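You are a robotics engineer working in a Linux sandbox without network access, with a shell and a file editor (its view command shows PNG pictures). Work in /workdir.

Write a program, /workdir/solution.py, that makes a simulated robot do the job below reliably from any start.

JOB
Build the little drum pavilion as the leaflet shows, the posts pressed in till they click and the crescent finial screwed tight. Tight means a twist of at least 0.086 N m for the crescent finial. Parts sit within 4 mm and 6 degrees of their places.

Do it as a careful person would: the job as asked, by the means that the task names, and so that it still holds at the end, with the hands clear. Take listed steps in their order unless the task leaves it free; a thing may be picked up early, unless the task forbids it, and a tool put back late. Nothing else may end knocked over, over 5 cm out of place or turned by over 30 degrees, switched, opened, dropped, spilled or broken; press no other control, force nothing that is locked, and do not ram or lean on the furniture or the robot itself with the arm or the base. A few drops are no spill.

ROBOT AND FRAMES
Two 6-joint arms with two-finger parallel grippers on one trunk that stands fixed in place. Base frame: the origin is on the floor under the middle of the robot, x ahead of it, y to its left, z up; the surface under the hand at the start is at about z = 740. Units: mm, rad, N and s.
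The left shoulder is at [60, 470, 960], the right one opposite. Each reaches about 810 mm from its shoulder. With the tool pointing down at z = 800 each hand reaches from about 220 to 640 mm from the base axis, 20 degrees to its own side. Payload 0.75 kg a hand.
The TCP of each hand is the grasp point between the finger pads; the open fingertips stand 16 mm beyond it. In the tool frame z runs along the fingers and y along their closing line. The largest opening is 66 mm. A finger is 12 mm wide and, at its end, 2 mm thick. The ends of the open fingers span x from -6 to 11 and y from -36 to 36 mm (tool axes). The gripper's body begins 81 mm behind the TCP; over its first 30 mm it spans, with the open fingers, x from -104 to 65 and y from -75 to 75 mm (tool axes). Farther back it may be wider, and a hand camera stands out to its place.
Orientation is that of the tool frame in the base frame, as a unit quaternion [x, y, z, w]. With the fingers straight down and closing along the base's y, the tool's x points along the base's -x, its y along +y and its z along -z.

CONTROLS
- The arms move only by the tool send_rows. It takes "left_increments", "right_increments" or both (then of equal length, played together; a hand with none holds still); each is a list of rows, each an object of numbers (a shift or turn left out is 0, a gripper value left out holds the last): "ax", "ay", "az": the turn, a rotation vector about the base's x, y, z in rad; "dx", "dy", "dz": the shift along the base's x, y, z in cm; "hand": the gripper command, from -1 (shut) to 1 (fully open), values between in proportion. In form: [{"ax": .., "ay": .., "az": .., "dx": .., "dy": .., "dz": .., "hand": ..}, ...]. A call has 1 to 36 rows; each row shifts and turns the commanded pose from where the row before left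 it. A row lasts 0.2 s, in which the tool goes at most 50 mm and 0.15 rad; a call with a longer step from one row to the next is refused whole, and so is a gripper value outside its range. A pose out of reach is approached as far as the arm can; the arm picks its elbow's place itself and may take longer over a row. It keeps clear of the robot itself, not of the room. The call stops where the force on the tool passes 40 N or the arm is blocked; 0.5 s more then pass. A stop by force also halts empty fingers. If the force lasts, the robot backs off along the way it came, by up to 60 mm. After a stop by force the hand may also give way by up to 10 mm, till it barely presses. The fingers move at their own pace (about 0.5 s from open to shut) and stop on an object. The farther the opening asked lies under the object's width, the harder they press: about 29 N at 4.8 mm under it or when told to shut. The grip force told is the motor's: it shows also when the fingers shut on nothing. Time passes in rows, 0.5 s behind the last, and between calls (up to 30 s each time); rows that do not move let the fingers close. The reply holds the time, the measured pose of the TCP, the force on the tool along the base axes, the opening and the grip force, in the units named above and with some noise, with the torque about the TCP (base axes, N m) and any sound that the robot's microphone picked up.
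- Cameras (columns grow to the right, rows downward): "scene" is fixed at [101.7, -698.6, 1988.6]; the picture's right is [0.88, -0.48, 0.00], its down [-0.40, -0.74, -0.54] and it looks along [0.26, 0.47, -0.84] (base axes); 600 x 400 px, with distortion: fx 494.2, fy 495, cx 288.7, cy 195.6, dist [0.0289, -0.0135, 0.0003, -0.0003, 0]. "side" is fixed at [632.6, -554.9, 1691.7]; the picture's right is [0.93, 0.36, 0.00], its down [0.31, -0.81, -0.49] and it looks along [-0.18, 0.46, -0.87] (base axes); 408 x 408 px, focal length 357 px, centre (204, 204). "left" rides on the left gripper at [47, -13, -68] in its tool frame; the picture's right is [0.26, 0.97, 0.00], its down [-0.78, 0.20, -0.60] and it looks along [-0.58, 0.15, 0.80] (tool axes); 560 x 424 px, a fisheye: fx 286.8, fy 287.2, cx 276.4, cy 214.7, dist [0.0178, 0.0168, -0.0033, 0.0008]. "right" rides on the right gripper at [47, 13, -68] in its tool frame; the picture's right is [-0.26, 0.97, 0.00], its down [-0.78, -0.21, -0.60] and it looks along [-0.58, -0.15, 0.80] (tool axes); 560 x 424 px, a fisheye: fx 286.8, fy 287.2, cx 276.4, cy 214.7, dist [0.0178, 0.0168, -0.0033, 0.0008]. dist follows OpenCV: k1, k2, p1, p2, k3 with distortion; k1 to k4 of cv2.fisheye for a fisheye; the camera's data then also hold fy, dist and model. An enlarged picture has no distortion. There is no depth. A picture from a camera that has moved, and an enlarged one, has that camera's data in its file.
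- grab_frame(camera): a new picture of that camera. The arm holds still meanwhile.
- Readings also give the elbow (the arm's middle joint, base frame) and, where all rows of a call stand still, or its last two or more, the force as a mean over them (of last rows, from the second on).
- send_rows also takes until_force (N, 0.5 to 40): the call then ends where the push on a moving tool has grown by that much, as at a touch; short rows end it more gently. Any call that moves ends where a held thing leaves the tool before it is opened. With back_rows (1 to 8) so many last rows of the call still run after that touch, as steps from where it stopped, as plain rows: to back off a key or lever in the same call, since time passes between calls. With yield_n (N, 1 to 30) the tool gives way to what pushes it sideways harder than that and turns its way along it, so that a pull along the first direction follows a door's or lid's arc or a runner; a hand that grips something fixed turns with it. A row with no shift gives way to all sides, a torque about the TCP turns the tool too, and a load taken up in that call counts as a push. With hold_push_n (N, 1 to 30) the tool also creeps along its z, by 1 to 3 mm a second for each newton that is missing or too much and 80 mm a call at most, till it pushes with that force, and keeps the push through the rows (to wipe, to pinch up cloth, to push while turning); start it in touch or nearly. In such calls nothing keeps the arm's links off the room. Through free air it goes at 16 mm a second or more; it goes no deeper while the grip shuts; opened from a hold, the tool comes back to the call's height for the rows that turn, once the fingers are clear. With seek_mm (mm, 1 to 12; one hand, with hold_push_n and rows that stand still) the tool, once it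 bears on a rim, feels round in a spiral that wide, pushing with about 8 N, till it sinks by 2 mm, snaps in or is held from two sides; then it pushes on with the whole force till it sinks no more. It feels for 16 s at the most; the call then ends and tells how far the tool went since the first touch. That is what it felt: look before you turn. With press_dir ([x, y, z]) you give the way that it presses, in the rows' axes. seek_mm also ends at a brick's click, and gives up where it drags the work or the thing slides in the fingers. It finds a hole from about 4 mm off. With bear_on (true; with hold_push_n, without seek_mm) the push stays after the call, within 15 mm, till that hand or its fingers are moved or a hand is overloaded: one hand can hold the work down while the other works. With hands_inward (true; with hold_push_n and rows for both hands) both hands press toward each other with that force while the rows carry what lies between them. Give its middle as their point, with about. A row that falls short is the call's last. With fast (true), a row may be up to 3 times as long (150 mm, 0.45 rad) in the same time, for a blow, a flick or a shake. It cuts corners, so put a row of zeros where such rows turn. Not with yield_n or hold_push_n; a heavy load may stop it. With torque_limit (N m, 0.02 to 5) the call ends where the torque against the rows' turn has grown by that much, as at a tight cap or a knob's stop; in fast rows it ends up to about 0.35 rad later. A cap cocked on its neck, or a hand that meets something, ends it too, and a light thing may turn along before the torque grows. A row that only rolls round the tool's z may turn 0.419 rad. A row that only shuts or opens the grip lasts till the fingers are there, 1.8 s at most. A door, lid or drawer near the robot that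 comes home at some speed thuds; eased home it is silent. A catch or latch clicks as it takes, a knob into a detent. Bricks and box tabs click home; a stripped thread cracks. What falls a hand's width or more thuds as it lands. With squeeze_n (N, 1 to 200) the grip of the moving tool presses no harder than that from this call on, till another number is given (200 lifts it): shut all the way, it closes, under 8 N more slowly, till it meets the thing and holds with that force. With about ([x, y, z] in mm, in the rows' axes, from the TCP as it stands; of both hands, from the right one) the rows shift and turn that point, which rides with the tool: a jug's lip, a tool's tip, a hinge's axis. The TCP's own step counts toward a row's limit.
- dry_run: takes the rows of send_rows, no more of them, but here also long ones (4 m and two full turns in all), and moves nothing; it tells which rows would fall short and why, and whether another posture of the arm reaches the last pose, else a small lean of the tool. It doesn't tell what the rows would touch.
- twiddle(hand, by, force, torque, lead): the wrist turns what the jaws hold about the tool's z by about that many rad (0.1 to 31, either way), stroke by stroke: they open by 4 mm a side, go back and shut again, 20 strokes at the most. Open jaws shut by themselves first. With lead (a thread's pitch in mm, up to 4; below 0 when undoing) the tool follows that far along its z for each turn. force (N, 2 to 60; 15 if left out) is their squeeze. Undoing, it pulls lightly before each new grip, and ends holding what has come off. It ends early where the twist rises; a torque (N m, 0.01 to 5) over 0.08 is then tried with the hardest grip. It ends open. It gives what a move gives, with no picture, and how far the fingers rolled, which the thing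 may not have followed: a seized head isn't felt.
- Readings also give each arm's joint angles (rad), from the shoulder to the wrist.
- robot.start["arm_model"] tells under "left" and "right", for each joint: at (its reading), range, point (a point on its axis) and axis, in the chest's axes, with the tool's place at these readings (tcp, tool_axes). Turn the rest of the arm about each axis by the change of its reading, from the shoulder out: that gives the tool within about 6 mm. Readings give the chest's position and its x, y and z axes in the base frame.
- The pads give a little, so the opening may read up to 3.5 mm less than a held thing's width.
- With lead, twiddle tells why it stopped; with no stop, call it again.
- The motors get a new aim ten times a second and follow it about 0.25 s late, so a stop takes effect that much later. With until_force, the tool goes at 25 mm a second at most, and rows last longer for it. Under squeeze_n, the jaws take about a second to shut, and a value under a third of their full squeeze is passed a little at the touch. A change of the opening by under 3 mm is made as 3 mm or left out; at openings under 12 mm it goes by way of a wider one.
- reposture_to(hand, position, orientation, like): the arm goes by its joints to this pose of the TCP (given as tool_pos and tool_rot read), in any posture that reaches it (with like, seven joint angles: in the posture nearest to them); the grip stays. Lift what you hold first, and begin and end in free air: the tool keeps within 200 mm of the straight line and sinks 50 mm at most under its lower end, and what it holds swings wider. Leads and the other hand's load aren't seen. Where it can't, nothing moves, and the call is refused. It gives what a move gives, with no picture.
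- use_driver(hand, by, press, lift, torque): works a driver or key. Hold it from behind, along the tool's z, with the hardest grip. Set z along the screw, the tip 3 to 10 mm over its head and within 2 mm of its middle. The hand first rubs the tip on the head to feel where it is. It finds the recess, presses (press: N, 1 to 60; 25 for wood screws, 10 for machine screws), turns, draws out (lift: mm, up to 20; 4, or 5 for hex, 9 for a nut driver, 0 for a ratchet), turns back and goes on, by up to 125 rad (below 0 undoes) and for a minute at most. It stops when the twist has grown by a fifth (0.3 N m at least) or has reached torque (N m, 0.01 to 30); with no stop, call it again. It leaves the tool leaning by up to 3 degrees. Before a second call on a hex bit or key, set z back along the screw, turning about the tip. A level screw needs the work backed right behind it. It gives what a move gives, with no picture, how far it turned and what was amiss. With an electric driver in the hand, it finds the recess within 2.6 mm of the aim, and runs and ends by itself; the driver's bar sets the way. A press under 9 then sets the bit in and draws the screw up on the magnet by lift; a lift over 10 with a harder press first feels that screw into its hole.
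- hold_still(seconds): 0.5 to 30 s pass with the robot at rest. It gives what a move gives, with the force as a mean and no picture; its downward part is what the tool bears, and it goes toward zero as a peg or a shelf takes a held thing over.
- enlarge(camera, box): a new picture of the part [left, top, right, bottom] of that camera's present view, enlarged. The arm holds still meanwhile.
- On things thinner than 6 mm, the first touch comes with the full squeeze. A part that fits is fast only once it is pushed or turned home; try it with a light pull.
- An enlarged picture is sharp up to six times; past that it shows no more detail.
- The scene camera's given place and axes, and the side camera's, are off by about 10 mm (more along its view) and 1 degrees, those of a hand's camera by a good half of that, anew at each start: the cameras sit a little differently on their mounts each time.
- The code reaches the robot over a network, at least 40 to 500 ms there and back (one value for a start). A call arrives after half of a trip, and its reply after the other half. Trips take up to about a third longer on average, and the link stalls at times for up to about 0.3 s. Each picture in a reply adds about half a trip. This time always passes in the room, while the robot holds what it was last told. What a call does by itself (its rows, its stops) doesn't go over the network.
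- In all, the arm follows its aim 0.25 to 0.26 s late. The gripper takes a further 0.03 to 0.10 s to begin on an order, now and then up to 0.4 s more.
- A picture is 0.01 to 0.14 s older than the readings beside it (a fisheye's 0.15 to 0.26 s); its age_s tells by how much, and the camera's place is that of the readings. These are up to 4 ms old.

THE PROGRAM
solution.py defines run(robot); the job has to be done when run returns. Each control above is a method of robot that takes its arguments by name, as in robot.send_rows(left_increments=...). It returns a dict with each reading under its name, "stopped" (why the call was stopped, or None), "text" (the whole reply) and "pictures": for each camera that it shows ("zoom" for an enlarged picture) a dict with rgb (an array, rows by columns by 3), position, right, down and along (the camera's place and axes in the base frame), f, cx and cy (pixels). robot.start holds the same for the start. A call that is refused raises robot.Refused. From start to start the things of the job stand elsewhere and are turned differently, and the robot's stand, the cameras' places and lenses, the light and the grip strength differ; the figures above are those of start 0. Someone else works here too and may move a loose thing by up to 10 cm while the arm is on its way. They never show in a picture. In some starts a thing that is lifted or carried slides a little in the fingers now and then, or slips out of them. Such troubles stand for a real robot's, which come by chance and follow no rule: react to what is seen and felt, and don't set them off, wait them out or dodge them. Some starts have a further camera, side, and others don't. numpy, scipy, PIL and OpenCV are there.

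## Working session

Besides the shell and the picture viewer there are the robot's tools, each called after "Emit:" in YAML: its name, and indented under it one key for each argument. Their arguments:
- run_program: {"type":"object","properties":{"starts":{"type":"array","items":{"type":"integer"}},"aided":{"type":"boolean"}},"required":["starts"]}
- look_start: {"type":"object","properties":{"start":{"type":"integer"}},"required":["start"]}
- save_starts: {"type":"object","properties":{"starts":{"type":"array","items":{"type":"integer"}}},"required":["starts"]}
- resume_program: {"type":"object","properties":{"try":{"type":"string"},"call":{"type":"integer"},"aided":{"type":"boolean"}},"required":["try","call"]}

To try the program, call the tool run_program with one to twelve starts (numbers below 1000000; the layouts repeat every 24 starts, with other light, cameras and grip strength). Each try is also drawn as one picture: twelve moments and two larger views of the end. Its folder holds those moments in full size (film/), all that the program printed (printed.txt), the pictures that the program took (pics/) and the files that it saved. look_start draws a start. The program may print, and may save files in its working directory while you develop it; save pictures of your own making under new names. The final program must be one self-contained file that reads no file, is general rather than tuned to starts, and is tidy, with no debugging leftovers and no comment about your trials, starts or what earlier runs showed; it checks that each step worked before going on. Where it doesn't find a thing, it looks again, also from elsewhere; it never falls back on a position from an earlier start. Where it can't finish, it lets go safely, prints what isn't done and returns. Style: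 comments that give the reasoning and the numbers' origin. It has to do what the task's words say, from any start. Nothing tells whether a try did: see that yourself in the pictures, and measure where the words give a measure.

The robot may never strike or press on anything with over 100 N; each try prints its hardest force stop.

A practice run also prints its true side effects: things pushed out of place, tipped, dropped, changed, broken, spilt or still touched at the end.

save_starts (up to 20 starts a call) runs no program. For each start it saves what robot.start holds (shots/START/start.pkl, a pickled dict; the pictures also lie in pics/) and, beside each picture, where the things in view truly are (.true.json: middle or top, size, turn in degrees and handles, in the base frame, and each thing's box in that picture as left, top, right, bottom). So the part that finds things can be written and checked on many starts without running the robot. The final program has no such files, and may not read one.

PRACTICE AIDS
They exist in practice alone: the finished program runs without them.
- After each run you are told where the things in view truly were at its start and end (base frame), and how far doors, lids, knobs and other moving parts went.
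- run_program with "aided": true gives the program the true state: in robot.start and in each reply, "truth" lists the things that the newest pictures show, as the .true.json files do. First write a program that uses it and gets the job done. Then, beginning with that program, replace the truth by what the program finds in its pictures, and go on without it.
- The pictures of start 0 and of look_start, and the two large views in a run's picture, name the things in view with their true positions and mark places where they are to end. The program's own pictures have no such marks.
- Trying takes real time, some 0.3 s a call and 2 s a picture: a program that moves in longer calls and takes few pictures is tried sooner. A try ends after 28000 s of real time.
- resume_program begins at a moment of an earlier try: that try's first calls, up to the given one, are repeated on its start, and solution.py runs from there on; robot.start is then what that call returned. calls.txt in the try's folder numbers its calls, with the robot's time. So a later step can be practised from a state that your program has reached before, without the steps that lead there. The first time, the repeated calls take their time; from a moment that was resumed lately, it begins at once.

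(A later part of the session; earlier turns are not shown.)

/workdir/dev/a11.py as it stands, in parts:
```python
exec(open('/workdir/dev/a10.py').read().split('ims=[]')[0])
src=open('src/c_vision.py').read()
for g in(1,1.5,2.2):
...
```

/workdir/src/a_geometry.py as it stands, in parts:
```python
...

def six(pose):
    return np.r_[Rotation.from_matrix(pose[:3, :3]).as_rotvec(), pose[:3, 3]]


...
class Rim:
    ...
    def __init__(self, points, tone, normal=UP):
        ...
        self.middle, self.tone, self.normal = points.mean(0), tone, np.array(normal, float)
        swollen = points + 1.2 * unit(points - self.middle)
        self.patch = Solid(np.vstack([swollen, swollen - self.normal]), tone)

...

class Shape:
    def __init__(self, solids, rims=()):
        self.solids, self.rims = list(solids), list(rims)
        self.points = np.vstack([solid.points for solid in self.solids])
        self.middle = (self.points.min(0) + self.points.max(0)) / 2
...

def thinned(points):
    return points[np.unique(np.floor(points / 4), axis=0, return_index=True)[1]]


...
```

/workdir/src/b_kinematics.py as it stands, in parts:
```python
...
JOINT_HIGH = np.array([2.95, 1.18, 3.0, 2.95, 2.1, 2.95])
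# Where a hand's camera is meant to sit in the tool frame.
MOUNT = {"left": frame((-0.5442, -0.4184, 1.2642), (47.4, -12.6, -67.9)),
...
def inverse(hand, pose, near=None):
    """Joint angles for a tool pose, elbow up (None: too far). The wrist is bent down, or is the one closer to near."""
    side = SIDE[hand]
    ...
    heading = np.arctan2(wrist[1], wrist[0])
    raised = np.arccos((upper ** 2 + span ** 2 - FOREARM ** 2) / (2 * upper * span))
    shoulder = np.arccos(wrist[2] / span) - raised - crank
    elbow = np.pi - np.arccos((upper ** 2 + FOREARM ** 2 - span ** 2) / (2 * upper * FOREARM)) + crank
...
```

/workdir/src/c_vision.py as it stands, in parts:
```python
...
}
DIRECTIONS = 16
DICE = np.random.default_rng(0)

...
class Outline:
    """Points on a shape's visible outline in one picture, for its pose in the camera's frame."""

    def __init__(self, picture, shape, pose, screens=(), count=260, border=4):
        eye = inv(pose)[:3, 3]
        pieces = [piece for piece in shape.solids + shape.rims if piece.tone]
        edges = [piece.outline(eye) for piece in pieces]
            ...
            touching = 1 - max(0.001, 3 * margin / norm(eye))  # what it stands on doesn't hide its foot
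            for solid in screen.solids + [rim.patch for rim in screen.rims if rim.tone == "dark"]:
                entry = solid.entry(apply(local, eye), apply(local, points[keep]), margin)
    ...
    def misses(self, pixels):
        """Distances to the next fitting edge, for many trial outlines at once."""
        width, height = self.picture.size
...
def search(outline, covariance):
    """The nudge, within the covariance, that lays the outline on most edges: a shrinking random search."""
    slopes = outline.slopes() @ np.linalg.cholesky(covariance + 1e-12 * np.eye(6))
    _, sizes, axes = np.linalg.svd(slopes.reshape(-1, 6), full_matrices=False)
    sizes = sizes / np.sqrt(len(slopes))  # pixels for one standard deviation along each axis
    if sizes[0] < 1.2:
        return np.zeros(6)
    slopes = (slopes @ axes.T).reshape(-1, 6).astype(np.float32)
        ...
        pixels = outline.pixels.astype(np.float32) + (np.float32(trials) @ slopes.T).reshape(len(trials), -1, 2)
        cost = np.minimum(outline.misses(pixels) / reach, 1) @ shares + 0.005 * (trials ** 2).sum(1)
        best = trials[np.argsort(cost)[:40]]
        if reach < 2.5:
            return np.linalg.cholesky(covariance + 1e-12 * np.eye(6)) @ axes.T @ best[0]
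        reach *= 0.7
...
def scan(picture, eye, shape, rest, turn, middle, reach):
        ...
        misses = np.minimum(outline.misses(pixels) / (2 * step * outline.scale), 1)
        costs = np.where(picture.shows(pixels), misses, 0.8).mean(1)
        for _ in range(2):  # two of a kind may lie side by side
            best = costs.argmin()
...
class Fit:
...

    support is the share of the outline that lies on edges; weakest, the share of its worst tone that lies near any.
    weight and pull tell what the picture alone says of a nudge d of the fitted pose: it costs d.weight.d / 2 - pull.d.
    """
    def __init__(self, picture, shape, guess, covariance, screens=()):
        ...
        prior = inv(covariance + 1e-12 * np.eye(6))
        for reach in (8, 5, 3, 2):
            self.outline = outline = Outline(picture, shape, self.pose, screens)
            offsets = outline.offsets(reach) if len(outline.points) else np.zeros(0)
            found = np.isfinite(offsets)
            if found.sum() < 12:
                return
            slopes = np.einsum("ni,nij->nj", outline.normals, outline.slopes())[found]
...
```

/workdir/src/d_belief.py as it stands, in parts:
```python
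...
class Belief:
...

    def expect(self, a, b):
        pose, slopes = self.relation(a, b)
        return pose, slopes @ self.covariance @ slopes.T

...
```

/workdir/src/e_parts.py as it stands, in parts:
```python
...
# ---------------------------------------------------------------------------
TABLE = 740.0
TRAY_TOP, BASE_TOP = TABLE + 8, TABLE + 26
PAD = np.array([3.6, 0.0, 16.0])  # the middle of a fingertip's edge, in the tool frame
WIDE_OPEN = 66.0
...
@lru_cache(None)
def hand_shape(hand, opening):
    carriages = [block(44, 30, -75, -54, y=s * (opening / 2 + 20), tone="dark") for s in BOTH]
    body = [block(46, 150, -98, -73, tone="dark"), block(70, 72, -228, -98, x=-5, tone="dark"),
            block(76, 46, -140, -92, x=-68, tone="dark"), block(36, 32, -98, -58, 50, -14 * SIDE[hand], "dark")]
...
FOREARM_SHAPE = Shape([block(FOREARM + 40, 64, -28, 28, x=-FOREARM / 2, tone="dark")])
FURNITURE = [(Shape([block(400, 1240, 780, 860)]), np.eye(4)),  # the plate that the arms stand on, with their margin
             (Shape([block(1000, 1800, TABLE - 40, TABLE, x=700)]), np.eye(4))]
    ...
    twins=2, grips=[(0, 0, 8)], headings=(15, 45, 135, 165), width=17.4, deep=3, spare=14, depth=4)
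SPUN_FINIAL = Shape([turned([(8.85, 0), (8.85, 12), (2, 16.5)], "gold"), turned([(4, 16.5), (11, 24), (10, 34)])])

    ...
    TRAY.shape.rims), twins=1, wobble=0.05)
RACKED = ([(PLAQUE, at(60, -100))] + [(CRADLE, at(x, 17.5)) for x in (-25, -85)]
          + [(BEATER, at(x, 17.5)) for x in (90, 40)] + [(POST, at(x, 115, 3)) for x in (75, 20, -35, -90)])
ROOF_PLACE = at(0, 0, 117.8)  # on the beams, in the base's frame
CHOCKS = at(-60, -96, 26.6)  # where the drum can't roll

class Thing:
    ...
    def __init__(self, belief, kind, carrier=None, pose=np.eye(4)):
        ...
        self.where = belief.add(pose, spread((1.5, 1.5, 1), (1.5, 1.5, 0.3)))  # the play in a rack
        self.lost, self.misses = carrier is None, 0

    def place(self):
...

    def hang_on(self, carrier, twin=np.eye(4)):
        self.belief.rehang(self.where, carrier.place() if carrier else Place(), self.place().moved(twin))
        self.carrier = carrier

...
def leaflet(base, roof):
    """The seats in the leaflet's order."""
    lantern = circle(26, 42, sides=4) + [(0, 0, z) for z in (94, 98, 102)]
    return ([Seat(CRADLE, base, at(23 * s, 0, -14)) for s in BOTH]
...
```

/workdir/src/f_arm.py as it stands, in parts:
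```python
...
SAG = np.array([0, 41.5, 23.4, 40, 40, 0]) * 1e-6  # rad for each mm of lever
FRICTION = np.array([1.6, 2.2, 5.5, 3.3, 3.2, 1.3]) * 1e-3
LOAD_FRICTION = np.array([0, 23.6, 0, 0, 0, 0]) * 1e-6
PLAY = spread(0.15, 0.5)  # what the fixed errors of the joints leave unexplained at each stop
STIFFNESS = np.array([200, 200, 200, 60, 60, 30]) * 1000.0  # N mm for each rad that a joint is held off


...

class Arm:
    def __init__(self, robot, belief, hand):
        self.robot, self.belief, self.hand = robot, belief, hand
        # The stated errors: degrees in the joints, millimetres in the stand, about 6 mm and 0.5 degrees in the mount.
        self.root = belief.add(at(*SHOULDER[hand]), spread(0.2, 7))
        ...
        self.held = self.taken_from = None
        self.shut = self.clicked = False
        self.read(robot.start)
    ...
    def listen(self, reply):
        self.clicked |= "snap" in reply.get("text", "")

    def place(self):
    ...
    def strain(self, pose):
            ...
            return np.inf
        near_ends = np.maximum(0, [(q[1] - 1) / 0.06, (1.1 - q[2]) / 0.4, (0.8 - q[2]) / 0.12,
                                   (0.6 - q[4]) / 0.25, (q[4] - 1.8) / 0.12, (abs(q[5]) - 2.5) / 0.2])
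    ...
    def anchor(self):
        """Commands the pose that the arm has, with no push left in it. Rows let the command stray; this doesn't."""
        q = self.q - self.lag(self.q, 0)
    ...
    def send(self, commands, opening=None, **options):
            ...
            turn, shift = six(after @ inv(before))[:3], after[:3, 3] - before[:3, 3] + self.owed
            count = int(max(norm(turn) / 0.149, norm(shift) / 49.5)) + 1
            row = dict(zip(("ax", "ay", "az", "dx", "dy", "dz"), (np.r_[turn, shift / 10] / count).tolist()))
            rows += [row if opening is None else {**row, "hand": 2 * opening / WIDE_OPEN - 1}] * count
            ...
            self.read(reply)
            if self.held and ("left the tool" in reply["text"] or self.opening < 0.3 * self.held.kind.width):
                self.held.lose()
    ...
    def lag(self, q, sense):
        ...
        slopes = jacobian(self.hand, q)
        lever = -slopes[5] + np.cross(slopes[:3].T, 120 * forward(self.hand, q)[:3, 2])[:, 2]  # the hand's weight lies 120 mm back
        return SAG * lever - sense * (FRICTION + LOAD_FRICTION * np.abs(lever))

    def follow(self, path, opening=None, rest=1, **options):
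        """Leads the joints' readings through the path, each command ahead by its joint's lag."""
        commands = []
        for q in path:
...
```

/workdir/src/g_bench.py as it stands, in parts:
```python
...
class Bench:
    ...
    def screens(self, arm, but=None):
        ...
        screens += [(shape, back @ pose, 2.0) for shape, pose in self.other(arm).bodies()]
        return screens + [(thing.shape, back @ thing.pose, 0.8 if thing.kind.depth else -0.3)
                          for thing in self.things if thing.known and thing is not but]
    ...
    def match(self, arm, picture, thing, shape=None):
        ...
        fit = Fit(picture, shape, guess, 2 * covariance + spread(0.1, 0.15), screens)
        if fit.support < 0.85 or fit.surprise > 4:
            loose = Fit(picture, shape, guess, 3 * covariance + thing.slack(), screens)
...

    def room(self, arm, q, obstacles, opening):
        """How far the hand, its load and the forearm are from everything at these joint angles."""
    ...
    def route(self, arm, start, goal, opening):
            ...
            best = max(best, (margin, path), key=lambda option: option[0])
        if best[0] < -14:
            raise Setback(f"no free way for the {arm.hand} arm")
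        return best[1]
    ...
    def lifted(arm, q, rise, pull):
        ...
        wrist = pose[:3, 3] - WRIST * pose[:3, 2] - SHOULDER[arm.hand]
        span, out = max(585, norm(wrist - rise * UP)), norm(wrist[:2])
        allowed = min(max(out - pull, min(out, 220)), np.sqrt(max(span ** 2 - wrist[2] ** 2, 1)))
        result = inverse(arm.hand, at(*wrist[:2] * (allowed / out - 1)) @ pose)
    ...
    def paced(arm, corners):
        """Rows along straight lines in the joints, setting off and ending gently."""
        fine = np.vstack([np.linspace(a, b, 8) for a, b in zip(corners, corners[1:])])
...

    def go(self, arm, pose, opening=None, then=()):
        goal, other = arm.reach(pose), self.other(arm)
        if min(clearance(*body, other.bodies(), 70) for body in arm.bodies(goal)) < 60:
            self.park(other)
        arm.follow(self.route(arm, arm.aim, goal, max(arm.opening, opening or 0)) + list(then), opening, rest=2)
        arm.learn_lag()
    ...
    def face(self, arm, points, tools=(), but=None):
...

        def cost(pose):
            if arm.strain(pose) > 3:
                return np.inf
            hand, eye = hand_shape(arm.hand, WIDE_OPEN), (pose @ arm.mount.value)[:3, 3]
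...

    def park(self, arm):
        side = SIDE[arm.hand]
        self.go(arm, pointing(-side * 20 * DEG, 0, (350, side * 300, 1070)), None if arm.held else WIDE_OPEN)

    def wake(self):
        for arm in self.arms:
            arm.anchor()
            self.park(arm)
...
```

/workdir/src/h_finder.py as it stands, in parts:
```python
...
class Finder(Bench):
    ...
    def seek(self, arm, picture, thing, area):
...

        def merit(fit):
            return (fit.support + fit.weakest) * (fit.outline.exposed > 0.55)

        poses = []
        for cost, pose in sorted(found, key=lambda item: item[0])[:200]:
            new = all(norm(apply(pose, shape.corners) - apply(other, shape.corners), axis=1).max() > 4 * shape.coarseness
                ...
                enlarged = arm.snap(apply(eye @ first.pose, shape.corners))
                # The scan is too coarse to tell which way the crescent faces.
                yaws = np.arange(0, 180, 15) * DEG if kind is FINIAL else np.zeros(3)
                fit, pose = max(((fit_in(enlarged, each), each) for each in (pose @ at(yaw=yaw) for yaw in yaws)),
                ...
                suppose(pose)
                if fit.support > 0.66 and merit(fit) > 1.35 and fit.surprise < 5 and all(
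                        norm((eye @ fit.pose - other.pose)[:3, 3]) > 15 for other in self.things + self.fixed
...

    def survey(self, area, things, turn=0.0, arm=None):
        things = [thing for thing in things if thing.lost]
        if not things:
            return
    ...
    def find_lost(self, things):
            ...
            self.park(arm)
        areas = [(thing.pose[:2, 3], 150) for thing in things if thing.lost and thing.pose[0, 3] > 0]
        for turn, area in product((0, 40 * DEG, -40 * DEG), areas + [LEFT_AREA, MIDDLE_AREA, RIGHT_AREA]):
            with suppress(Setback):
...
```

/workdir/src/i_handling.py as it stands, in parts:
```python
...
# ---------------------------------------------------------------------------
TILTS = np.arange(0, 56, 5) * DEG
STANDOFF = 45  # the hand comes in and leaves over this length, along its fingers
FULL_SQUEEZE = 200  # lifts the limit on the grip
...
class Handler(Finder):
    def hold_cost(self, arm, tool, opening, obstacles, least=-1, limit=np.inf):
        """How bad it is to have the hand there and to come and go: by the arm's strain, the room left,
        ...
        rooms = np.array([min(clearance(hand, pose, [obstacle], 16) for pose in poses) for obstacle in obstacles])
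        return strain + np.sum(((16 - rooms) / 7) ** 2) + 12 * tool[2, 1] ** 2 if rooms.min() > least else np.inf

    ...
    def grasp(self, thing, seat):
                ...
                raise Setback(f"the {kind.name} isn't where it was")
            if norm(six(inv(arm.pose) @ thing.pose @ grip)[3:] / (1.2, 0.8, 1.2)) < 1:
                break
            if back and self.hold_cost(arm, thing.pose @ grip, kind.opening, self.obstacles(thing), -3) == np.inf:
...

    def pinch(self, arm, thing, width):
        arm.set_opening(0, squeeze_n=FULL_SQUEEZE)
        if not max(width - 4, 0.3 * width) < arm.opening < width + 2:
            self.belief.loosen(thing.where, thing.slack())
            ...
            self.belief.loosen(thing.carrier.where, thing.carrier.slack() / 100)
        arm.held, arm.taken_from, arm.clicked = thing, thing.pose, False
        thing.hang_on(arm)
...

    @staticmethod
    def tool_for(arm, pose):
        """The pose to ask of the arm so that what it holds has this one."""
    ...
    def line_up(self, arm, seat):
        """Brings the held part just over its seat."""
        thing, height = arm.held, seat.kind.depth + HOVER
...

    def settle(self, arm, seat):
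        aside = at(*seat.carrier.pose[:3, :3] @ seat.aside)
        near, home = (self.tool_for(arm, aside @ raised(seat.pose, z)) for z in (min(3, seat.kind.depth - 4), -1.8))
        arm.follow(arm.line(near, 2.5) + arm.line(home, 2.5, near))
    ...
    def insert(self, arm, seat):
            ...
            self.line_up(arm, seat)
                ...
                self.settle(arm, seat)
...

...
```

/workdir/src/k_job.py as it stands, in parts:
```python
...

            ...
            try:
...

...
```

```bash
cd /workdir && cp -r src old/src_037 && python3 - <<'E'
exec(open('dev/ed.py').read())
# ---- geometry
p='src/a_geometry.py'
s=open(p).read()
open(p,'w').write('''"""Builds the little drum pavilion with two soft arms and the cameras on their hands.

The arms' readings are off by millimetres and degrees, while the parts fit with under 1 mm of play.
So nothing is placed by the readings alone:
- each thing is modelled as a few convex solids, whose outline is fitted to the edges in a picture;
- one Kalman filter takes in every fit, and so learns the arms' errors along with the things' poses;
- while one hand puts a part in, the other hand's camera watches from the side.
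Each step ends with a check. One that fails is tried again from what is then seen.
"""
'''+s)
sub(p,'''def six(pose):
''','''def six(pose):
    """The inverse of nudge."""
''')
sub(p,'''        swollen = points + 1.2 * unit(points - self.middle)
''','''        swollen = points + 1.2 * unit(points - self.middle)  # a dark part's outline is lost over and beside a hole
''')
sub(p,'''class Shape:
''','''class Shape:
    """Solids and rims in one frame. It serves both for seeing a thing and for keeping clear of it."""

''')
sub(p,'''def thinned(points):
''','''def thinned(points):
    """One point for each 4 mm cube."""
''')
# ---- kinematics
p='src/b_kinematics.py'
sub(p,"# Where a hand's camera is meant to sit in the tool frame.","# Where a hand's camera is meant to sit in the tool frame, by the robot's description.")
sub(p,'''    """Joint angles for a tool pose, elbow up (None: too far). The wrist is bent down, or is the one closer to near."""''','''    """Joint angles for a tool pose, elbow up (None: too far). The wrist is bent down, or as it is in near."""''')
sub(p,'''    raised = np.arccos((upper ** 2 + span ** 2 - FOREARM ** 2) / (2 * upper * span))
    shoulder = np.arccos(wrist[2] / span) - raised - crank''','''    lift = np.arccos((upper ** 2 + span ** 2 - FOREARM ** 2) / (2 * upper * span))
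    shoulder = np.arccos(wrist[2] / span) - lift - crank''')
# ---- vision
p='src/c_vision.py'
sub(p,'DIRECTIONS = 16\n','DIRECTIONS = 16  # an edge counts for an outline only if it runs the same way, to within one such sector\n')
sub(p,'''    """Points on a shape's visible outline in one picture, for its pose in the camera's frame."""
''','''    """Points on a shape's visible outline in one picture, for its pose in the camera's frame.

    screens: what may hide it, each as (shape, pose in the camera's frame, margin for that pose's error).
    """
''')
sub(p,'''            for solid in screen.solids + [rim''','''            # A screen of the outline's own tone swallows it even from behind.
            for solid in screen.solids + [rim''')
sub(p,'''    slopes = outline.slopes() @ np.linalg.cholesky(covariance + 1e-12 * np.eye(6))
''','''    root = np.linalg.cholesky(covariance + 1e-12 * np.eye(6))
    slopes = outline.slopes() @ root
''')
sub(p,'return np.linalg.cholesky(covariance + 1e-12 * np.eye(6)) @ axes.T','return root @ axes.T')
sub(p,'''    if sizes[0] < 1.2:
''','''    if sizes[0] < 1.2:  # the fit's own reach covers that
''')
sub(p,'''        cost = np.minimum(outline.misses(pixels) / reach''','''        # Three standard deviations off the guess cost about as much as a twentieth of the outline missing.
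        cost = np.minimum(outline.misses(pixels) / reach''')
s=open(p).read(); open(p,'w').write(s.replace('trials','nudges').replace('many trial outlines','many shifted outlines'))
sub(p,'''misses, 0.8).mean(1)
''','''misses, 0.8).mean(1)  # out of view is nearly as bad as missing
''')
sub(p,'''the share of its worst tone that lies near any.
''','''the share of its worst tone that lies near any;
    surprise, how many standard deviations the pose is off the guess.
''')
sub(p,'''        for reach in (8, 5, 3, 2):
''','''        for reach in (8, 5, 3, 2):  # pixels
''')
sub(p,'''            if found.sum() < 12:
''','''            if found.sum() < 12:  # two points for each unknown
''')
# ---- belief
p='src/d_belief.py'
sub(p,'''    def expect(self, a, b):
''','''    def expect(self, a, b):
        """Place b's pose in place a, and its covariance."""
''')
# ---- parts
p='src/e_parts.py'
sub(p,'''TABLE = 740.0
TRAY_TOP, BASE_TOP = TABLE + 8, TABLE + 26
''','''TABLE = 740.0  # as stated; an error in it goes into what is learnt of the arms' stand
BASE_TOP = TABLE + 26
''')
sub(p,'''def hand_shape(hand, opening):
''','''def hand_shape(hand, opening):
    """The fingers with their carriages, the rail, the wrist, the motor and the camera."""
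''')
between(p,'FURNITURE = ','LYING =','''# The plate that the arms stand on, with the margin that the robot keeps from it, and the table.
FURNITURE = [(Shape([block(400, 1240, 780, 860)]), np.eye(4)),
             (Shape([block(1000, 1800, TABLE - 40, TABLE, x=700)]), np.eye(4))]
''')
sub(p,'SPUN_FINIAL = ',"# While it is screwed down, the crescent may face any way: then only the nut is looked for.\nSPUN_FINIAL = ")
sub(p,'RACKED = (',"# The racks' slots and holes. They tell where to look for a part; it is measured itself before it is taken.\nRACKED = (")
sub(p,"# where the drum can't roll","# the drum's own place on that tray, where it can't roll")
sub(p,'''        self.lost, self.misses = carrier is None, 0
''','''        self.lost, self.clicked = carrier is None, False
        self.misses = 0  # how often a hand came for it and didn't see it
''')
sub(p,'''    def hang_on(self, carrier, twin=np.eye(4)):
''','''    def hang_on(self, carrier, twin=np.eye(4)):
        """Changes its carrier without moving it; twin turns its frame to one in which it looks the same."""
''')
sub(p,'''    """The seats in the leaflet's order."""
''','''    """The seats in the leaflet's order. The finial's is where its thread begins; it is screwed down from there."""
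''')
# ---- arm
p='src/f_arm.py'
sub(p,'''3.2, 1.3]) * 1e-3
LOAD_FRICTION = np.array([0, 23.6, 0, 0, 0, 0]) * 1e-6
''','''3.2, 1.3]) * 1e-3  # rad
LOAD_FRICTION = np.array([0, 23.6, 0, 0, 0, 0]) * 1e-6  # rad for each mm of lever
''')
sub(p,'''STIFFNESS = np.array([200, 200, 200, 60, 60, 30]) * 1000.0  # N mm for each rad that a joint is held off
''','''# N mm for each rad that a joint is held off its command, from the force that is read then.
STIFFNESS = np.array([200, 200, 200, 60, 60, 30]) * 1000.0
''')
sub(p,'''class Arm:
''','''class Arm:
    """q holds the joints' readings, aim the readings last asked for, and command what was sent to get them."""

''')
sub(p,'self.shut = self.clicked = False','self.shut = False')
sub(p,'''        self.clicked |= "snap" in reply.get("text", "")
''','''        if self.held and self.held.kind is POST and "snap" in reply["text"]:
            self.held.clicked = True
''')
sub(p,'''        """Commands the pose that the arm has, with no push left in it. Rows let the command stray; this doesn't."""''','''        """Commands the pose that the arm has, with no push left in it, and tells whether that was accepted.
        Rows are relative and let the command stray; this call is absolute."""''')
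sub(p,'''norm(shift) / 49.5)) + 1
''','''norm(shift) / 49.5)) + 1  # just under a row's limits
''')
sub(p,'''        lever = -slopes[5] + np.cross(slopes[:3].T, 120 * forward(self.hand, q)[:3, 2])[:, 2]  # the hand's weight lies 120 mm back
''','''        back = 120 * forward(self.hand, q)[:3, 2]  # the hand's weight lies about that far behind the fingertips
        lever = -slopes[5] + np.cross(slopes[:3].T, back)[:, 2]
''')
sub(p,'''        near_ends = np.maximum''','''        # Each term sets in 0.2 to 0.6 rad before a joint's limit, which leaves room for corrections by sight.
        near_ends = np.maximum''')
sub(p,'''each command ahead by its joint's lag."""''','''each command ahead by its joint's lag.
        rest is the number of still rows at the end, in which the arm settles."""''')
sub(p,'''            if self.held and ("left the tool"''','''            if self.held and ("left the tool"''')
# ---- bench
p='src/g_bench.py'
sub(p,'''        return screens + [(thing.shape''','''        # Base and trays are shrunk a little, or they would hide the lower edges of what lies on them.
        return screens + [(thing.shape''')
sub(p,'''        if fit.support < 0.85 or''','''        # A right fit has most of its outline on edges; by chance, about half of one lies on some.
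        if fit.support < 0.85 or''')
sub(p,'''        if best[0] < -14:
''','''        if best[0] < -14:  # that leaves under 8 of the 22 mm
''')
sub(p,'''norm(wrist[:2])
''','''norm(wrist[:2])  # 585: 20 mm short of a straight arm
''')
sub(p,'''        """Rows along straight lines in the joints, setting off and ending gently."""''','''        """Rows along straight lines in the joints, at about 3/4 of the allowed pace, setting off and ending gently."""''')
sub(p,'''    def go(self, arm, pose, opening=None, then=()):
''','''    def go(self, arm, pose, opening=None):
        """A move through free air. If the other arm is in the way, that is parked first."""
''')
sub(p,'opening or 0)) + list(then), opening','opening or 0)), opening')
sub(p,'''        def cost(pose):
''','''        def cost(pose):
            """An open view counts most, then crossed lines of sight, looking down by 30 degrees, and nearness."""
''')
sub(p,'''    def park(self, arm):
''','''    def park(self, arm):
        """To its own side, and higher than the finished pavilion, whose top is at 1003 mm."""
''')
sub(p,'''    def wake(self):
''','''    def wake(self):
        """Gives each arm a known command, and measures its camera's mount."""
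''')
# ---- finder
p='src/h_finder.py'
sub(p,'''        def merit(fit):
''','''        def merit(fit):
            """2 for a perfect fit. One that is mostly hidden proves nothing."""
''')
sub(p,'''        poses = []
''','''        poses = []  # the eight best that differ from each other and don't lie inside something else
''')
sub(p,'''                if fit.support > 0.66''','''                # Two thirds of it must show, and it mustn't be another of its kind that is known already.
                if fit.support > 0.66''')
sub(p,'''                # The scan is too coarse to tell which way the crescent faces.
''','''                # The search is random, so it is made thrice. The scan can't tell which way the crescent faces.
''')
sub(p,'''turn=0.0, arm=None):
''','''turn=0.0, arm=None):
        """Looks for those of the things that are lost in one area."""
''')
sub(p,'''        areas = [(thing.pose[:2, 3], 150) for thing in things if thing.lost and thing.pose[0, 3] > 0]
''','''        seen_before = [thing for thing in things if thing.lost and thing.pose[0, 3] > 0]
        areas = [(thing.pose[:2, 3], 150) for thing in seen_before]
''')
# ---- handling
p='src/i_handling.py'
sub(p,'TILTS = np.arange(0, 56, 5) * DEG\n',"TILTS = np.arange(0, 56, 5) * DEG  # of the hand from upright; any more, and its camera would near the table\n")
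sub(p,'''        return strain + np.sum(((16''','''        # A gap of 9 mm costs 1, a touch 5; a closing line that slopes by 17 degrees costs 1.
        return strain + np.sum(((16''')
sub(p,'''/ (1.2, 0.8, 1.2)) < 1:
''','''/ (1.2, 0.8, 1.2)) < 1:  # as near as the arm gets
''')
sub(p,'''    def pinch(self, arm, thing, width):
''','''    def pinch(self, arm, thing, width):
        """Shuts the fingers and checks the width; the pads give by up to 3.5 mm."""
''')
sub(p,'arm.held, arm.taken_from, arm.clicked = thing, thing.pose, False','arm.held, arm.taken_from = thing, thing.pose')
sub(p,'''        """Brings the held part just over its seat."""''','''        """Brings the held part just over its seat. The arm comes to rest within about 1 mm, so that is asked
        at first, and a little less with each correction."""''')
sub(p,'''    def settle(self, arm, seat):
''','''    def settle(self, arm, seat):
        """Lowers the part to 1.8 mm below its seat, which makes sure of a light touch."""
''')
sub(p,'''            if self.enter(arm, seat) or thing.kind.depth < 5:
''','''            if self.enter(arm, seat) or thing.kind.depth < 5:  # a shallow seat guides the part by itself
''')
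sub(p,'''            if self.watch(seat) and self.miss(thing, seat.pose)[1] < np.clip(thing.kind.depth - 2.5, 1.5, 3) or arm.clicked:
                return
            arm.move(self.tool_for(arm, raised(thing.pose, thing.kind.depth + HOVER - self.miss(thing, seat.pose)[1])), 4)
''','''            seen = self.watch(seat)
            above = self.miss(thing, seat.pose)[1]
            if thing.clicked or seen and above < np.clip(thing.kind.depth - 2.5, 1.5, 3):
                return
            arm.move(self.tool_for(arm, raised(thing.pose, thing.kind.depth + HOVER - above)), 4)
''')
sub(p,'''        if not arm.held and arm.shut:
''','''        if arm.held and arm.held.clicked:  # it would lift the base
            self.let_go(arm, None)
        if not arm.held and arm.shut:
''')
# ---- job
p='src/k_job.py'
sub(p,'''    def attempt(self, name, step):
''','''    def attempt(self, name, step):
        """Runs a step till it ends without a setback. Whatever has gone missing is sought first."""
''')
sub(p,'''    def finish(self):
        """Puts back whatever is still held and takes the hands clear."""
        for arm in self.arms:
            with suppress(Setback):''','''    def finish(self):
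        """Puts back whatever is still held and takes the hands clear."""
        for arm in self.arms:
            with suppress(Setback, self.robot.Refused):''')
sub(p,'''            with suppress(Setback):
                self.park(arm)
''','''            with suppress(Setback, self.robot.Refused):
                self.park(arm)
''')
sub(p,'''abs(x) < 85 and abs(y) < 115:
''','''abs(x) < 85 and abs(y) < 115:  # over 40 mm inside the rim
''')
sub(p,'''        def effort(goal):
''','''        def effort(goal):
            """A seat out of reach counts 30, ten times an awkward one; of equal turns, the squarest wins."""
''')
sub(p,'''        def goal_for(yaw):
''','''        def goal_for(yaw):
            """Clear of the trays, with room for a hand at the loose parts, and near the middle between the arms."""
''')
sub(p,'''        ways = []
''','''        ways = []  # each shifts it to a pivot, turns it there and shifts it on; the one that rubs least wins
''')
sub(p,'''    def set_base(self):
        for _ in range(6):
            way = self.base_way()
            if not way:
                return
            self.drag_base(way)
''','''    def set_base(self):
        for _ in range(6):  # half a turn takes two or three grips
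            way = self.base_way()
            if not way:
                return
            self.drag_base(way)
        raise Setback("the base doesn't get there")
''')
sub(p,'''        for back in (20, 17, 0):
''','''        for back in (20, 17, 0):  # the short second move corrects the aim just over the slots
''')
between(p,'    def fill(self, seat):','    def sits(self','''    def fill(self, seat):
        """Puts a part in its seat and checks it: a post by its click, any other by sight once the hand is off."""
        taken = [each.thing for each in self.seats]
        thing = seat.thing = seat.thing or next(t for t in self.things if t.kind is seat.kind and t not in taken)
        if seat is self.seats[0] and thing.carrier is not self.base:
            self.set_base()  # should someone have moved it, this is the last chance to take it by its slots
        if not thing.clicked:
            self.put_in(thing, seat)
        if thing.clicked:  # it is one with the base now, and shows the cameras where that is
            self.base.shape = self.base.shape.joined(thing.shape, seat.local)
            self.things.remove(thing)
            self.fixed.append(thing)
        elif seat.kind is POST:
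            raise Setback("the post didn't click")
        elif not self.watch(seat) and not self.watch(seat):
            thing.lose()
            raise Setback(f"the {seat.kind.name} didn't stay")
        elif not self.sits(seat):
            raise Setback(f"the {seat.kind.name} sits askew")

    def put_in(self, thing, seat):
        """Goes on from wherever the part is: lying about, in a hand, or standing in its hole."""
        arm = thing.carrier if thing.carrier in self.arms else None
        if seat.kind in (BEATER, POST) and norm(self.miss(thing, seat.pose)[:2]) < 6:
            arm = arm or self.grasp(thing, seat.pose)
        else:
            arm = arm or self.pick(thing, seat.pose)
            self.insert(arm, seat)
        if seat.kind is POST:
            self.press_home(arm, seat)
        elif seat.kind is BEATER:
            self.balance(arm, seat)
        else:
            self.let_go(arm, seat.carrier)
        with suppress(Setback):
            self.withdraw(arm)

''')
between(p,'    def press_home(self','    # -- the finial','''    def press_home(self, arm, seat):
        """The click takes about 15 N, and a weak grip slides down the post at less.
        The post is then taken by its tenon, where the fingertips can push on its shoulder."""
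        turn = frame(six(inv(seat.thing.where.value))[:3])
        self.press(arm, seat, 3)
        if not seat.thing.clicked:
            self.regrip(arm, seat, raised(turn, TENON_GRIP) @ at(*(4 * UP - PAD)), TENON_WIDTH)
            self.press(arm, seat, 9)  # the shoulder lies 8 mm under the grip

    def press(self, arm, seat, slide):
        """Pushes straight down, ever harder, till the post clicks or the fingers have slid that far. Then lets go.
        For the push, each joint is set off by its share of the force."""
        post = seat.thing
        if not post.clicked and self.miss(post, seat.pose)[2] > 1.5 * DEG:  # cocked, it would jam
            self.plumb(arm, seat, (1,), 1.5)
        q = arm.reach(self.tool_for(arm, raised(seat.pose, -0.5)))
        for force in (6, 9, 13, 18, 24):  # push fits are stated to take 6 to 24 N
            if post.clicked or self.miss(post, seat.pose)[1] < -slide:
                break
            arm.follow([q - force * jacobian(arm.hand, q)[5] / STIFFNESS], rest=2)
        arm.relax()
        self.let_go(arm, seat.carrier)
        self.belief.reset(post.where, seat.local, spread(2.5, 1))

''')
sub(p,'''        def swing_back():
''','''        def swing_back():
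            """Lets go, returns to a stroke's beginning, and measures where the roof and the finial now are."""
''')
sub(p,'''    def screw(self):
''','''    def screw(self):
        """Runs the finial down in quick strokes, then tightens it in small steps while the twist is read."""
''')
sub(p,'''        for _ in range(60):
''','''        for _ in range(60):  # enough for ten turns in the shortest strokes
''')
sub(p,'''    except (Defeat, robot.Refused) as reason:
''','''    except Exception as reason:  # whatever went wrong, the hands must let go safely
''')
s=open('dev/shim.py').read()
open('dev/shim.py','w').write(s+'''_build=Builder.build
def build(b):
    try: _build(b)
    except Exception: log(traceback.format_exc()); raise
Builder.build=build
''')
E
./mk.sh; grep -n "clicked\|TRAY_TOP\|then=" solution.py | cut -c1-140; awk 'length>120' solution.py | wc -l; awk 'length>125 {print NR": "length}' solution.py | tr '\n' ' '; python3 -m pyflakes solution.py 2>&1 | head; python3 - <<'E'
import re,ast
s=open('/workdir/solution.py').read(); t=ast.parse(s)
names=set()
for n in ast.walk(t):
    if isinstance(n,(ast.FunctionDef,ast.ClassDef)): names.add(n.name)
    if isinstance(n,ast.Name) and isinstance(n.ctx,ast.Store): names.add(n.id)
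    if isinstance(n,ast.Attribute) and isinstance(n.ctx,ast.Store): names.add(n.attr)
loads={n.id for n in ast.walk(t) if isinstance(n,ast.Name) and isinstance(n.ctx,ast.Load)}|{n.attr for n in ast.walk(t) if isinstance(n,ast.Attribute) and isinstance(n.ctx,ast.Load)}
print('unused',names-loads)
for f in ast.walk(t):
    if isinstance(f,ast.FunctionDef):
        st={n.id for n in ast.walk(f) if isinstance(n,ast.Name) and isinstance(n.ctx,ast.Store)}|{a.arg for a in f.args.args}
        ld={n.id for n in ast.walk(f) if isinstance(n,ast.Name) and isinstance(n.ctx,ast.Load)}
        if st-ld-{'_'}: print(f.name,st-ld-{'_'})
E
```

```text
723:        self.lost, self.clicked = carrier is None, False
853:            self.held.clicked = True
1496:            if thing.clicked or seen and above < np.clip(thing.kind.depth - 2.5, 1.5, 3):
1520:        if arm.held and arm.held.clicked:  # it would lift the base
1721:        if not thing.clicked:
1723:        if thing.clicked:  # it is one with the base now, and shows the cameras where that is
1793:        if not seat.thing.clicked:
1801:        if not post.clicked and self.miss(post, seat.pose)[2] > 1.5 * DEG:  # cocked, it would jam
1805:            if post.clicked or self.miss(post, seat.pose)[1] < -slide:
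14
1086: 126 1473: 130 1819: 129 1880: 126 
python3.13: No module named pyflakes
unused {'_', 'run'}
room {'self'}
hold_cost {'self'}
```

```bash
cd /workdir && for f in runs/03[467]_*/out.txt; do echo -n "$(( $(grep -c 'set_opening/drag_base' $f) / 2 )) "; done; echo; awk 'length>120 {print NR": "$0}' solution.py
```

```text
1 1 1 2 1 3 1 1 1 1 1 1 1 2 0 1 2 1 1 2 1 1 1 2 1 1 1 1 1 1 
191:     rings = [rectangle(length - 2 * a, width - 2 * b, z) for a, b, c in bevel * (1 - np.eye(3)) for z in (foot + c, top - c)]
454:         nudges = np.vstack([best, best[(40 * DICE.random(600) ** 2).astype(int)] + DICE.normal(size=(600, 6)) * scatter])
687:     [block(190, 104, 0, 7), Solid(rectangle(208, 123.6, 7) + rectangle(208, 123.6, 10) + rectangle(40, 38, 39.6), "green"),
708:     TRAY.shape.solids + [block(100, 20, 0, 12, 60, -100), block(204, 77, 0, 11, 1, 17.5), block(201, 32, 0, 16, -6.5, 115)],
1086:             vias = [self.lifted(arm, q, max(0, lowest + rise - point[2]), pull) for q, (point, _) in zip((start, goal), ends)]
1244:             new = all(norm(apply(pose, shape.corners) - apply(other, shape.corners), axis=1).max() > 4 * shape.coarseness
1417:         cost, k = self.best_hold(arm, seat @ inv(thing.where.value @ twins), thing.kind.opening, self.obstacles(thing), -3)
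1473:                 arm.follow([arm.reach(at(*point) @ mouth) for point in circle(radius, 0, sides=10) + [(radius, 0, 0), (0, 0, 0)]])
1666:         for arm, heading, tilt, roll in product(self.free_arms, BASE.headings, np.arange(-30, 51, 10) * DEG, (0, -0.2, 0.2)):
1668:             strains = np.array([max(arm.strain(pose @ grip), arm.strain(pose @ grip @ at(z=-STANDOFF))) for pose in way])
1693:         if arm.opening > BASE.width + 2:  # the base has pried a weak grip open; the fingers can't part till they are square
1819:             cost = max(self.hold_cost(arm, foot @ at(yaw=a * DEG) @ grip, FINIAL.opening, obstacles) for a in (swing, 0, -swing))
1855:             arm.follow([arm.reach(tool(angle)) for angle in np.linspace(now, angles[0], int((angles[0] - now) / 0.14) + 2)])
1880:                     arm.follow([arm.reach(tool(angle, k / len(angles))) for k, angle in enumerate(angles)], torque_limit=0.12)
```

```bash
cd /workdir && python3 - <<'E'
exec(open('dev/ed.py').read())
sub('src/a_geometry.py',' - 2 * b, z) for a, b, c in',' - 2 * b, z)\n             for a, b, c in')
sub('src/c_vision.py','''        nudges = np.vstack([best, best[(40 * DICE.random(600) ** 2).astype(int)] + DICE''','''        parents = best[(40 * DICE.random(600) ** 2).astype(int)]
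        nudges = np.vstack([best, parents + DICE''')
p='src/e_parts.py'
sub(p,'[block(190, 104, 0, 7), Solid(','[block(190, 104, 0, 7),\n     Solid(')
sub(p,'TRAY.shape.solids + [block(100','TRAY.shape.solids\n    + [block(100')
p='src/g_bench.py'
sub(p,'pull) for q, (point, _) in zip','pull)\n                    for q, (point, _) in zip')
sub(p,'    def room(self, arm,','    @staticmethod\n    def room(arm,')
sub('src/h_finder.py','''            new = all(norm(apply(pose, shape.corners) - apply(other, shape.corners), axis=1).max() > 4 * shape.coarseness
                      for other in poses)
''','''            new = all(norm(apply(pose - other, shape.corners), axis=1).max() > 4 * shape.coarseness for other in poses)
''')
p='src/i_handling.py'
sub(p,'    def hold_cost(self, arm,','    @staticmethod\n    def hold_cost(arm,')
sub(p,'''        cost, k = self.best_hold(arm, seat @ inv(thing.where.value @ twins), thing''','''        tools = seat @ inv(thing.where.value @ twins)
        cost, k = self.best_hold(arm, tools, thing''')
sub(p,'''                arm.follow([arm.reach(at(*point) @ mouth) for point in circle(radius, 0, sides=10) + [(radius, 0, 0), (0, 0, 0)]])
''','''                loop = circle(radius, 0, sides=10) + [(radius, 0, 0), (0, 0, 0)]
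                arm.follow([arm.reach(at(*point) @ mouth) for point in loop])
''')
p='src/k_job.py'
sub(p,'''        base, options = self.base, []
        for arm, heading, tilt, roll in product(self.free_arms, BASE.headings, np.arange(-30, 51, 10) * DEG, (0, -0.2, 0.2)):
''','''        base, tilts, options = self.base, np.arange(-30, 51, 10) * DEG, []
        for arm, heading, tilt, roll in product(self.free_arms, BASE.headings, tilts, (0, -0.2, 0.2)):
            # A hand that leans sideways goes deeper, so that its higher finger, 17 mm out, is still in its slot.
''')
sub(p,'''            strains = np.array([max(arm.strain(pose @ grip), arm.strain(pose @ grip @ at(z=-STANDOFF))) for pose in way])
''','''            strains = np.array([max(arm.strain(pose @ grip @ at(z=-back)) for back in (0, STANDOFF)) for pose in way])
''')
sub(p,"# the base has pried a weak grip open; the fingers can't part till they are square","# the base has pried the grip open; askew, the fingers would jam")
sub(p,'FINIAL.opening, obstacles) for a in (swing','FINIAL.opening, obstacles)\n                       for a in (swing')
sub(p,'''            arm.follow([arm.reach(tool(angle)) for angle in np.linspace(now, angles[0], int((angles[0] - now) / 0.14) + 2)])
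''','''            way_back = np.linspace(now, angles[0], int((angles[0] - now) / 0.14) + 2)
            arm.follow([arm.reach(tool(angle)) for angle in way_back])
''')
sub(p,'''                try:
                    arm.follow([arm.reach(tool(angle, k / len(angles))) for k, angle in enumerate(angles)], torque_limit=0.12)
''','''                stroke = [arm.reach(tool(angle, k / len(angles))) for k, angle in enumerate(angles)]
                try:
                    arm.follow(stroke, torque_limit=0.12)
''')
sub(p,'''    def base_way(self):
        """Poses that bring the base between the trays, facing the robot, where the hands reach every seat."""''','''    def base_way(self, leeway):
        """Poses that bring the base between the trays, facing the robot, where the hands reach every seat.
        There are none if it is within leeway mm, and half as many degrees."""''')
sub(p,'close(start, goal, 12, 6)','close(start, goal, leeway, leeway / 2)')
sub(p,'''        for _ in range(6):  # half a turn takes two or three grips
            way = self.base_way()
''','''        for leeway in (12, 12, 12, 12, 24, 36):  # one grip may not reach all the way, and a tray may block the end
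            way = self.base_way(leeway)
''')
sub('tmp/p1.py','base_way()','base_way(12)')
E
./mk.sh; awk 'length>120' solution.py | wc -l; grep -n -i "trial\|start [0-9]\|debug\|earlier\|run 0\|open(" solution.py | head
```

```text
0
```

```bash
cd /workdir && cat > dev/t10.py <<'E'
# a setback right after a click, then a defeat with a part in the hand
_relax=Arm.relax; _line=Handler.line_up; ST={'n':0}
def relax(a):
    if a.held and a.held.clicked and not ST['n']: ST['n']=1; raise Setback('test')
    _relax(a)
def line_up(b,arm,seat):
    if len(b.fixed)==2: raise ValueError('test')
    _line(b,arm,seat)
Arm.relax=relax; Handler.line_up=line_up
_init=Builder.__init__
def init(b,r):
    _init(b,r); b.steps=[s for s in b.steps if not any(w in s[0] for w in('a cradle','a drum','plaque','beater'))]
Builder.__init__=init
E
./mk.sh shim t10
```

```text
(no output)
```

Emit:
run_program:
  starts: [61]
  aided: true

```text
start 61: the program ran to its end; ended at 251 s after 143 calls; force stops 0; side effects: none; picture: runs/038_start61/film.png
truly, at the start (base frame, mm): drum stand base middle [438.0, 12.0, 753.0], turned 142.0 degrees; drum cradle middle [478.0, 380.0, 783.0], turned -87.0 degrees; drum cradle middle [482.0, 320.0, 783.0], turned -87.0 degrees; little drum middle [313.0, 380.0, 774.0], turned 51.0 degrees; front plaque middle [370.0, 228.0, 768.0], turned -87.0 degrees; drum beater middle [486.0, 255.0, 785.0], turned -87.0 degrees; drum beater middle [489.0, 206.0, 785.0], turned -87.0 degrees; roof beam middle [297.0, -268.0, 754.0], turned -91.0 degrees; roof beam middle [349.0, -269.0, 754.0], turned -91.0 degrees; little roof middle [512.0, -271.0, 794.0], turned -91.0 degrees; little dome middle [403.0, -220.0, 761.0],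 turned -91.0 degrees; dark post middle [575.0, 391.0, 819.0], turned -87.0 degrees; dark post middle [579.0, 336.0, 819.0], turned -87.0 degrees; dark post middle [582.0, 281.0, 819.0], turned -87.0 degrees; dark post middle [585.0, 226.0, 819.0], turned -87.0 degrees; crescent finial middle [396.0, -280.0, 765.0], turned -129.0 degrees
truly, at the end (base frame, mm): drum stand base middle [355.0, 9.0, 753.0], turned -90.0 degrees; drum cradle middle [478.0, 380.0, 783.0], turned -87.0 degrees; drum cradle middle [482.0, 320.0, 783.0], turned -87.0 degrees; little drum middle [369.0, 347.0, 774.0], turned -87.0 degrees; front plaque middle [370.0, 228.0, 768.0], turned -87.0 degrees; drum beater middle [486.0, 255.0, 785.0], turned -87.0 degrees; drum beater middle [489.0, 205.0, 785.0], turned -87.0 degrees; roof beam middle [297.0, -268.0, 754.0], turned -91.0 degrees; roof beam middle [349.0, -269.0, 754.0], turned -91.0 degrees; little roof middle [512.0, -271.0, 794.0], turned -91.0 degrees; little dome middle [403.0, -220.0, 761.0], turned -91.0 degrees; dark post middle [575.0, 391.0, 819.0], turned -87.0 degrees; dark post middle [579.0, 336.0, 819.0], turned -72.0 degrees; dark post middle [320.0, -67.0, 821.0], turned 165.0 degrees; dark post middle [392.0, -66.0, 821.0], turned 179.0 degrees; crescent finial middle [396.0, -280.0, 765.0], turned -129.0 degrees
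90 put in a post: test
137 Giving up: test. Not done: put in a post; put in a post; check the parts on the base; put in a beam; put in a beam; put in a roof; put in a dome; put in a finial; screw the finial tight; check the pavilion
```

```bash
cd /workdir && cat mk.sh && ./mk.sh && wc solution.py && python3 -c "import ast;ast.parse(open('solution.py').read())" && grep -n -i "truth\|open(\|pickle\|shim\|debug\|trial\|imwrite" solution.py
```

```text
#!/bin/bash
# mk.sh            -> final file;  mk.sh shim [aid t1 ...] -> with dev additions
cd /workdir
python3 - "$@" <<'PY'
import glob,sys
s='\n\n'.join(open(f).read() for f in sorted(glob.glob('src/[a-y]_*.py')))
for n in sys.argv[1:]: s+='\n'+open(f'dev/{n}.py').read()
compile(s,'solution.py','exec'); open('solution.py','w').write(s)
PY
  1929  12759 102256 solution.py
1236:            """The scan has put the outline within a step of the truth."""
```

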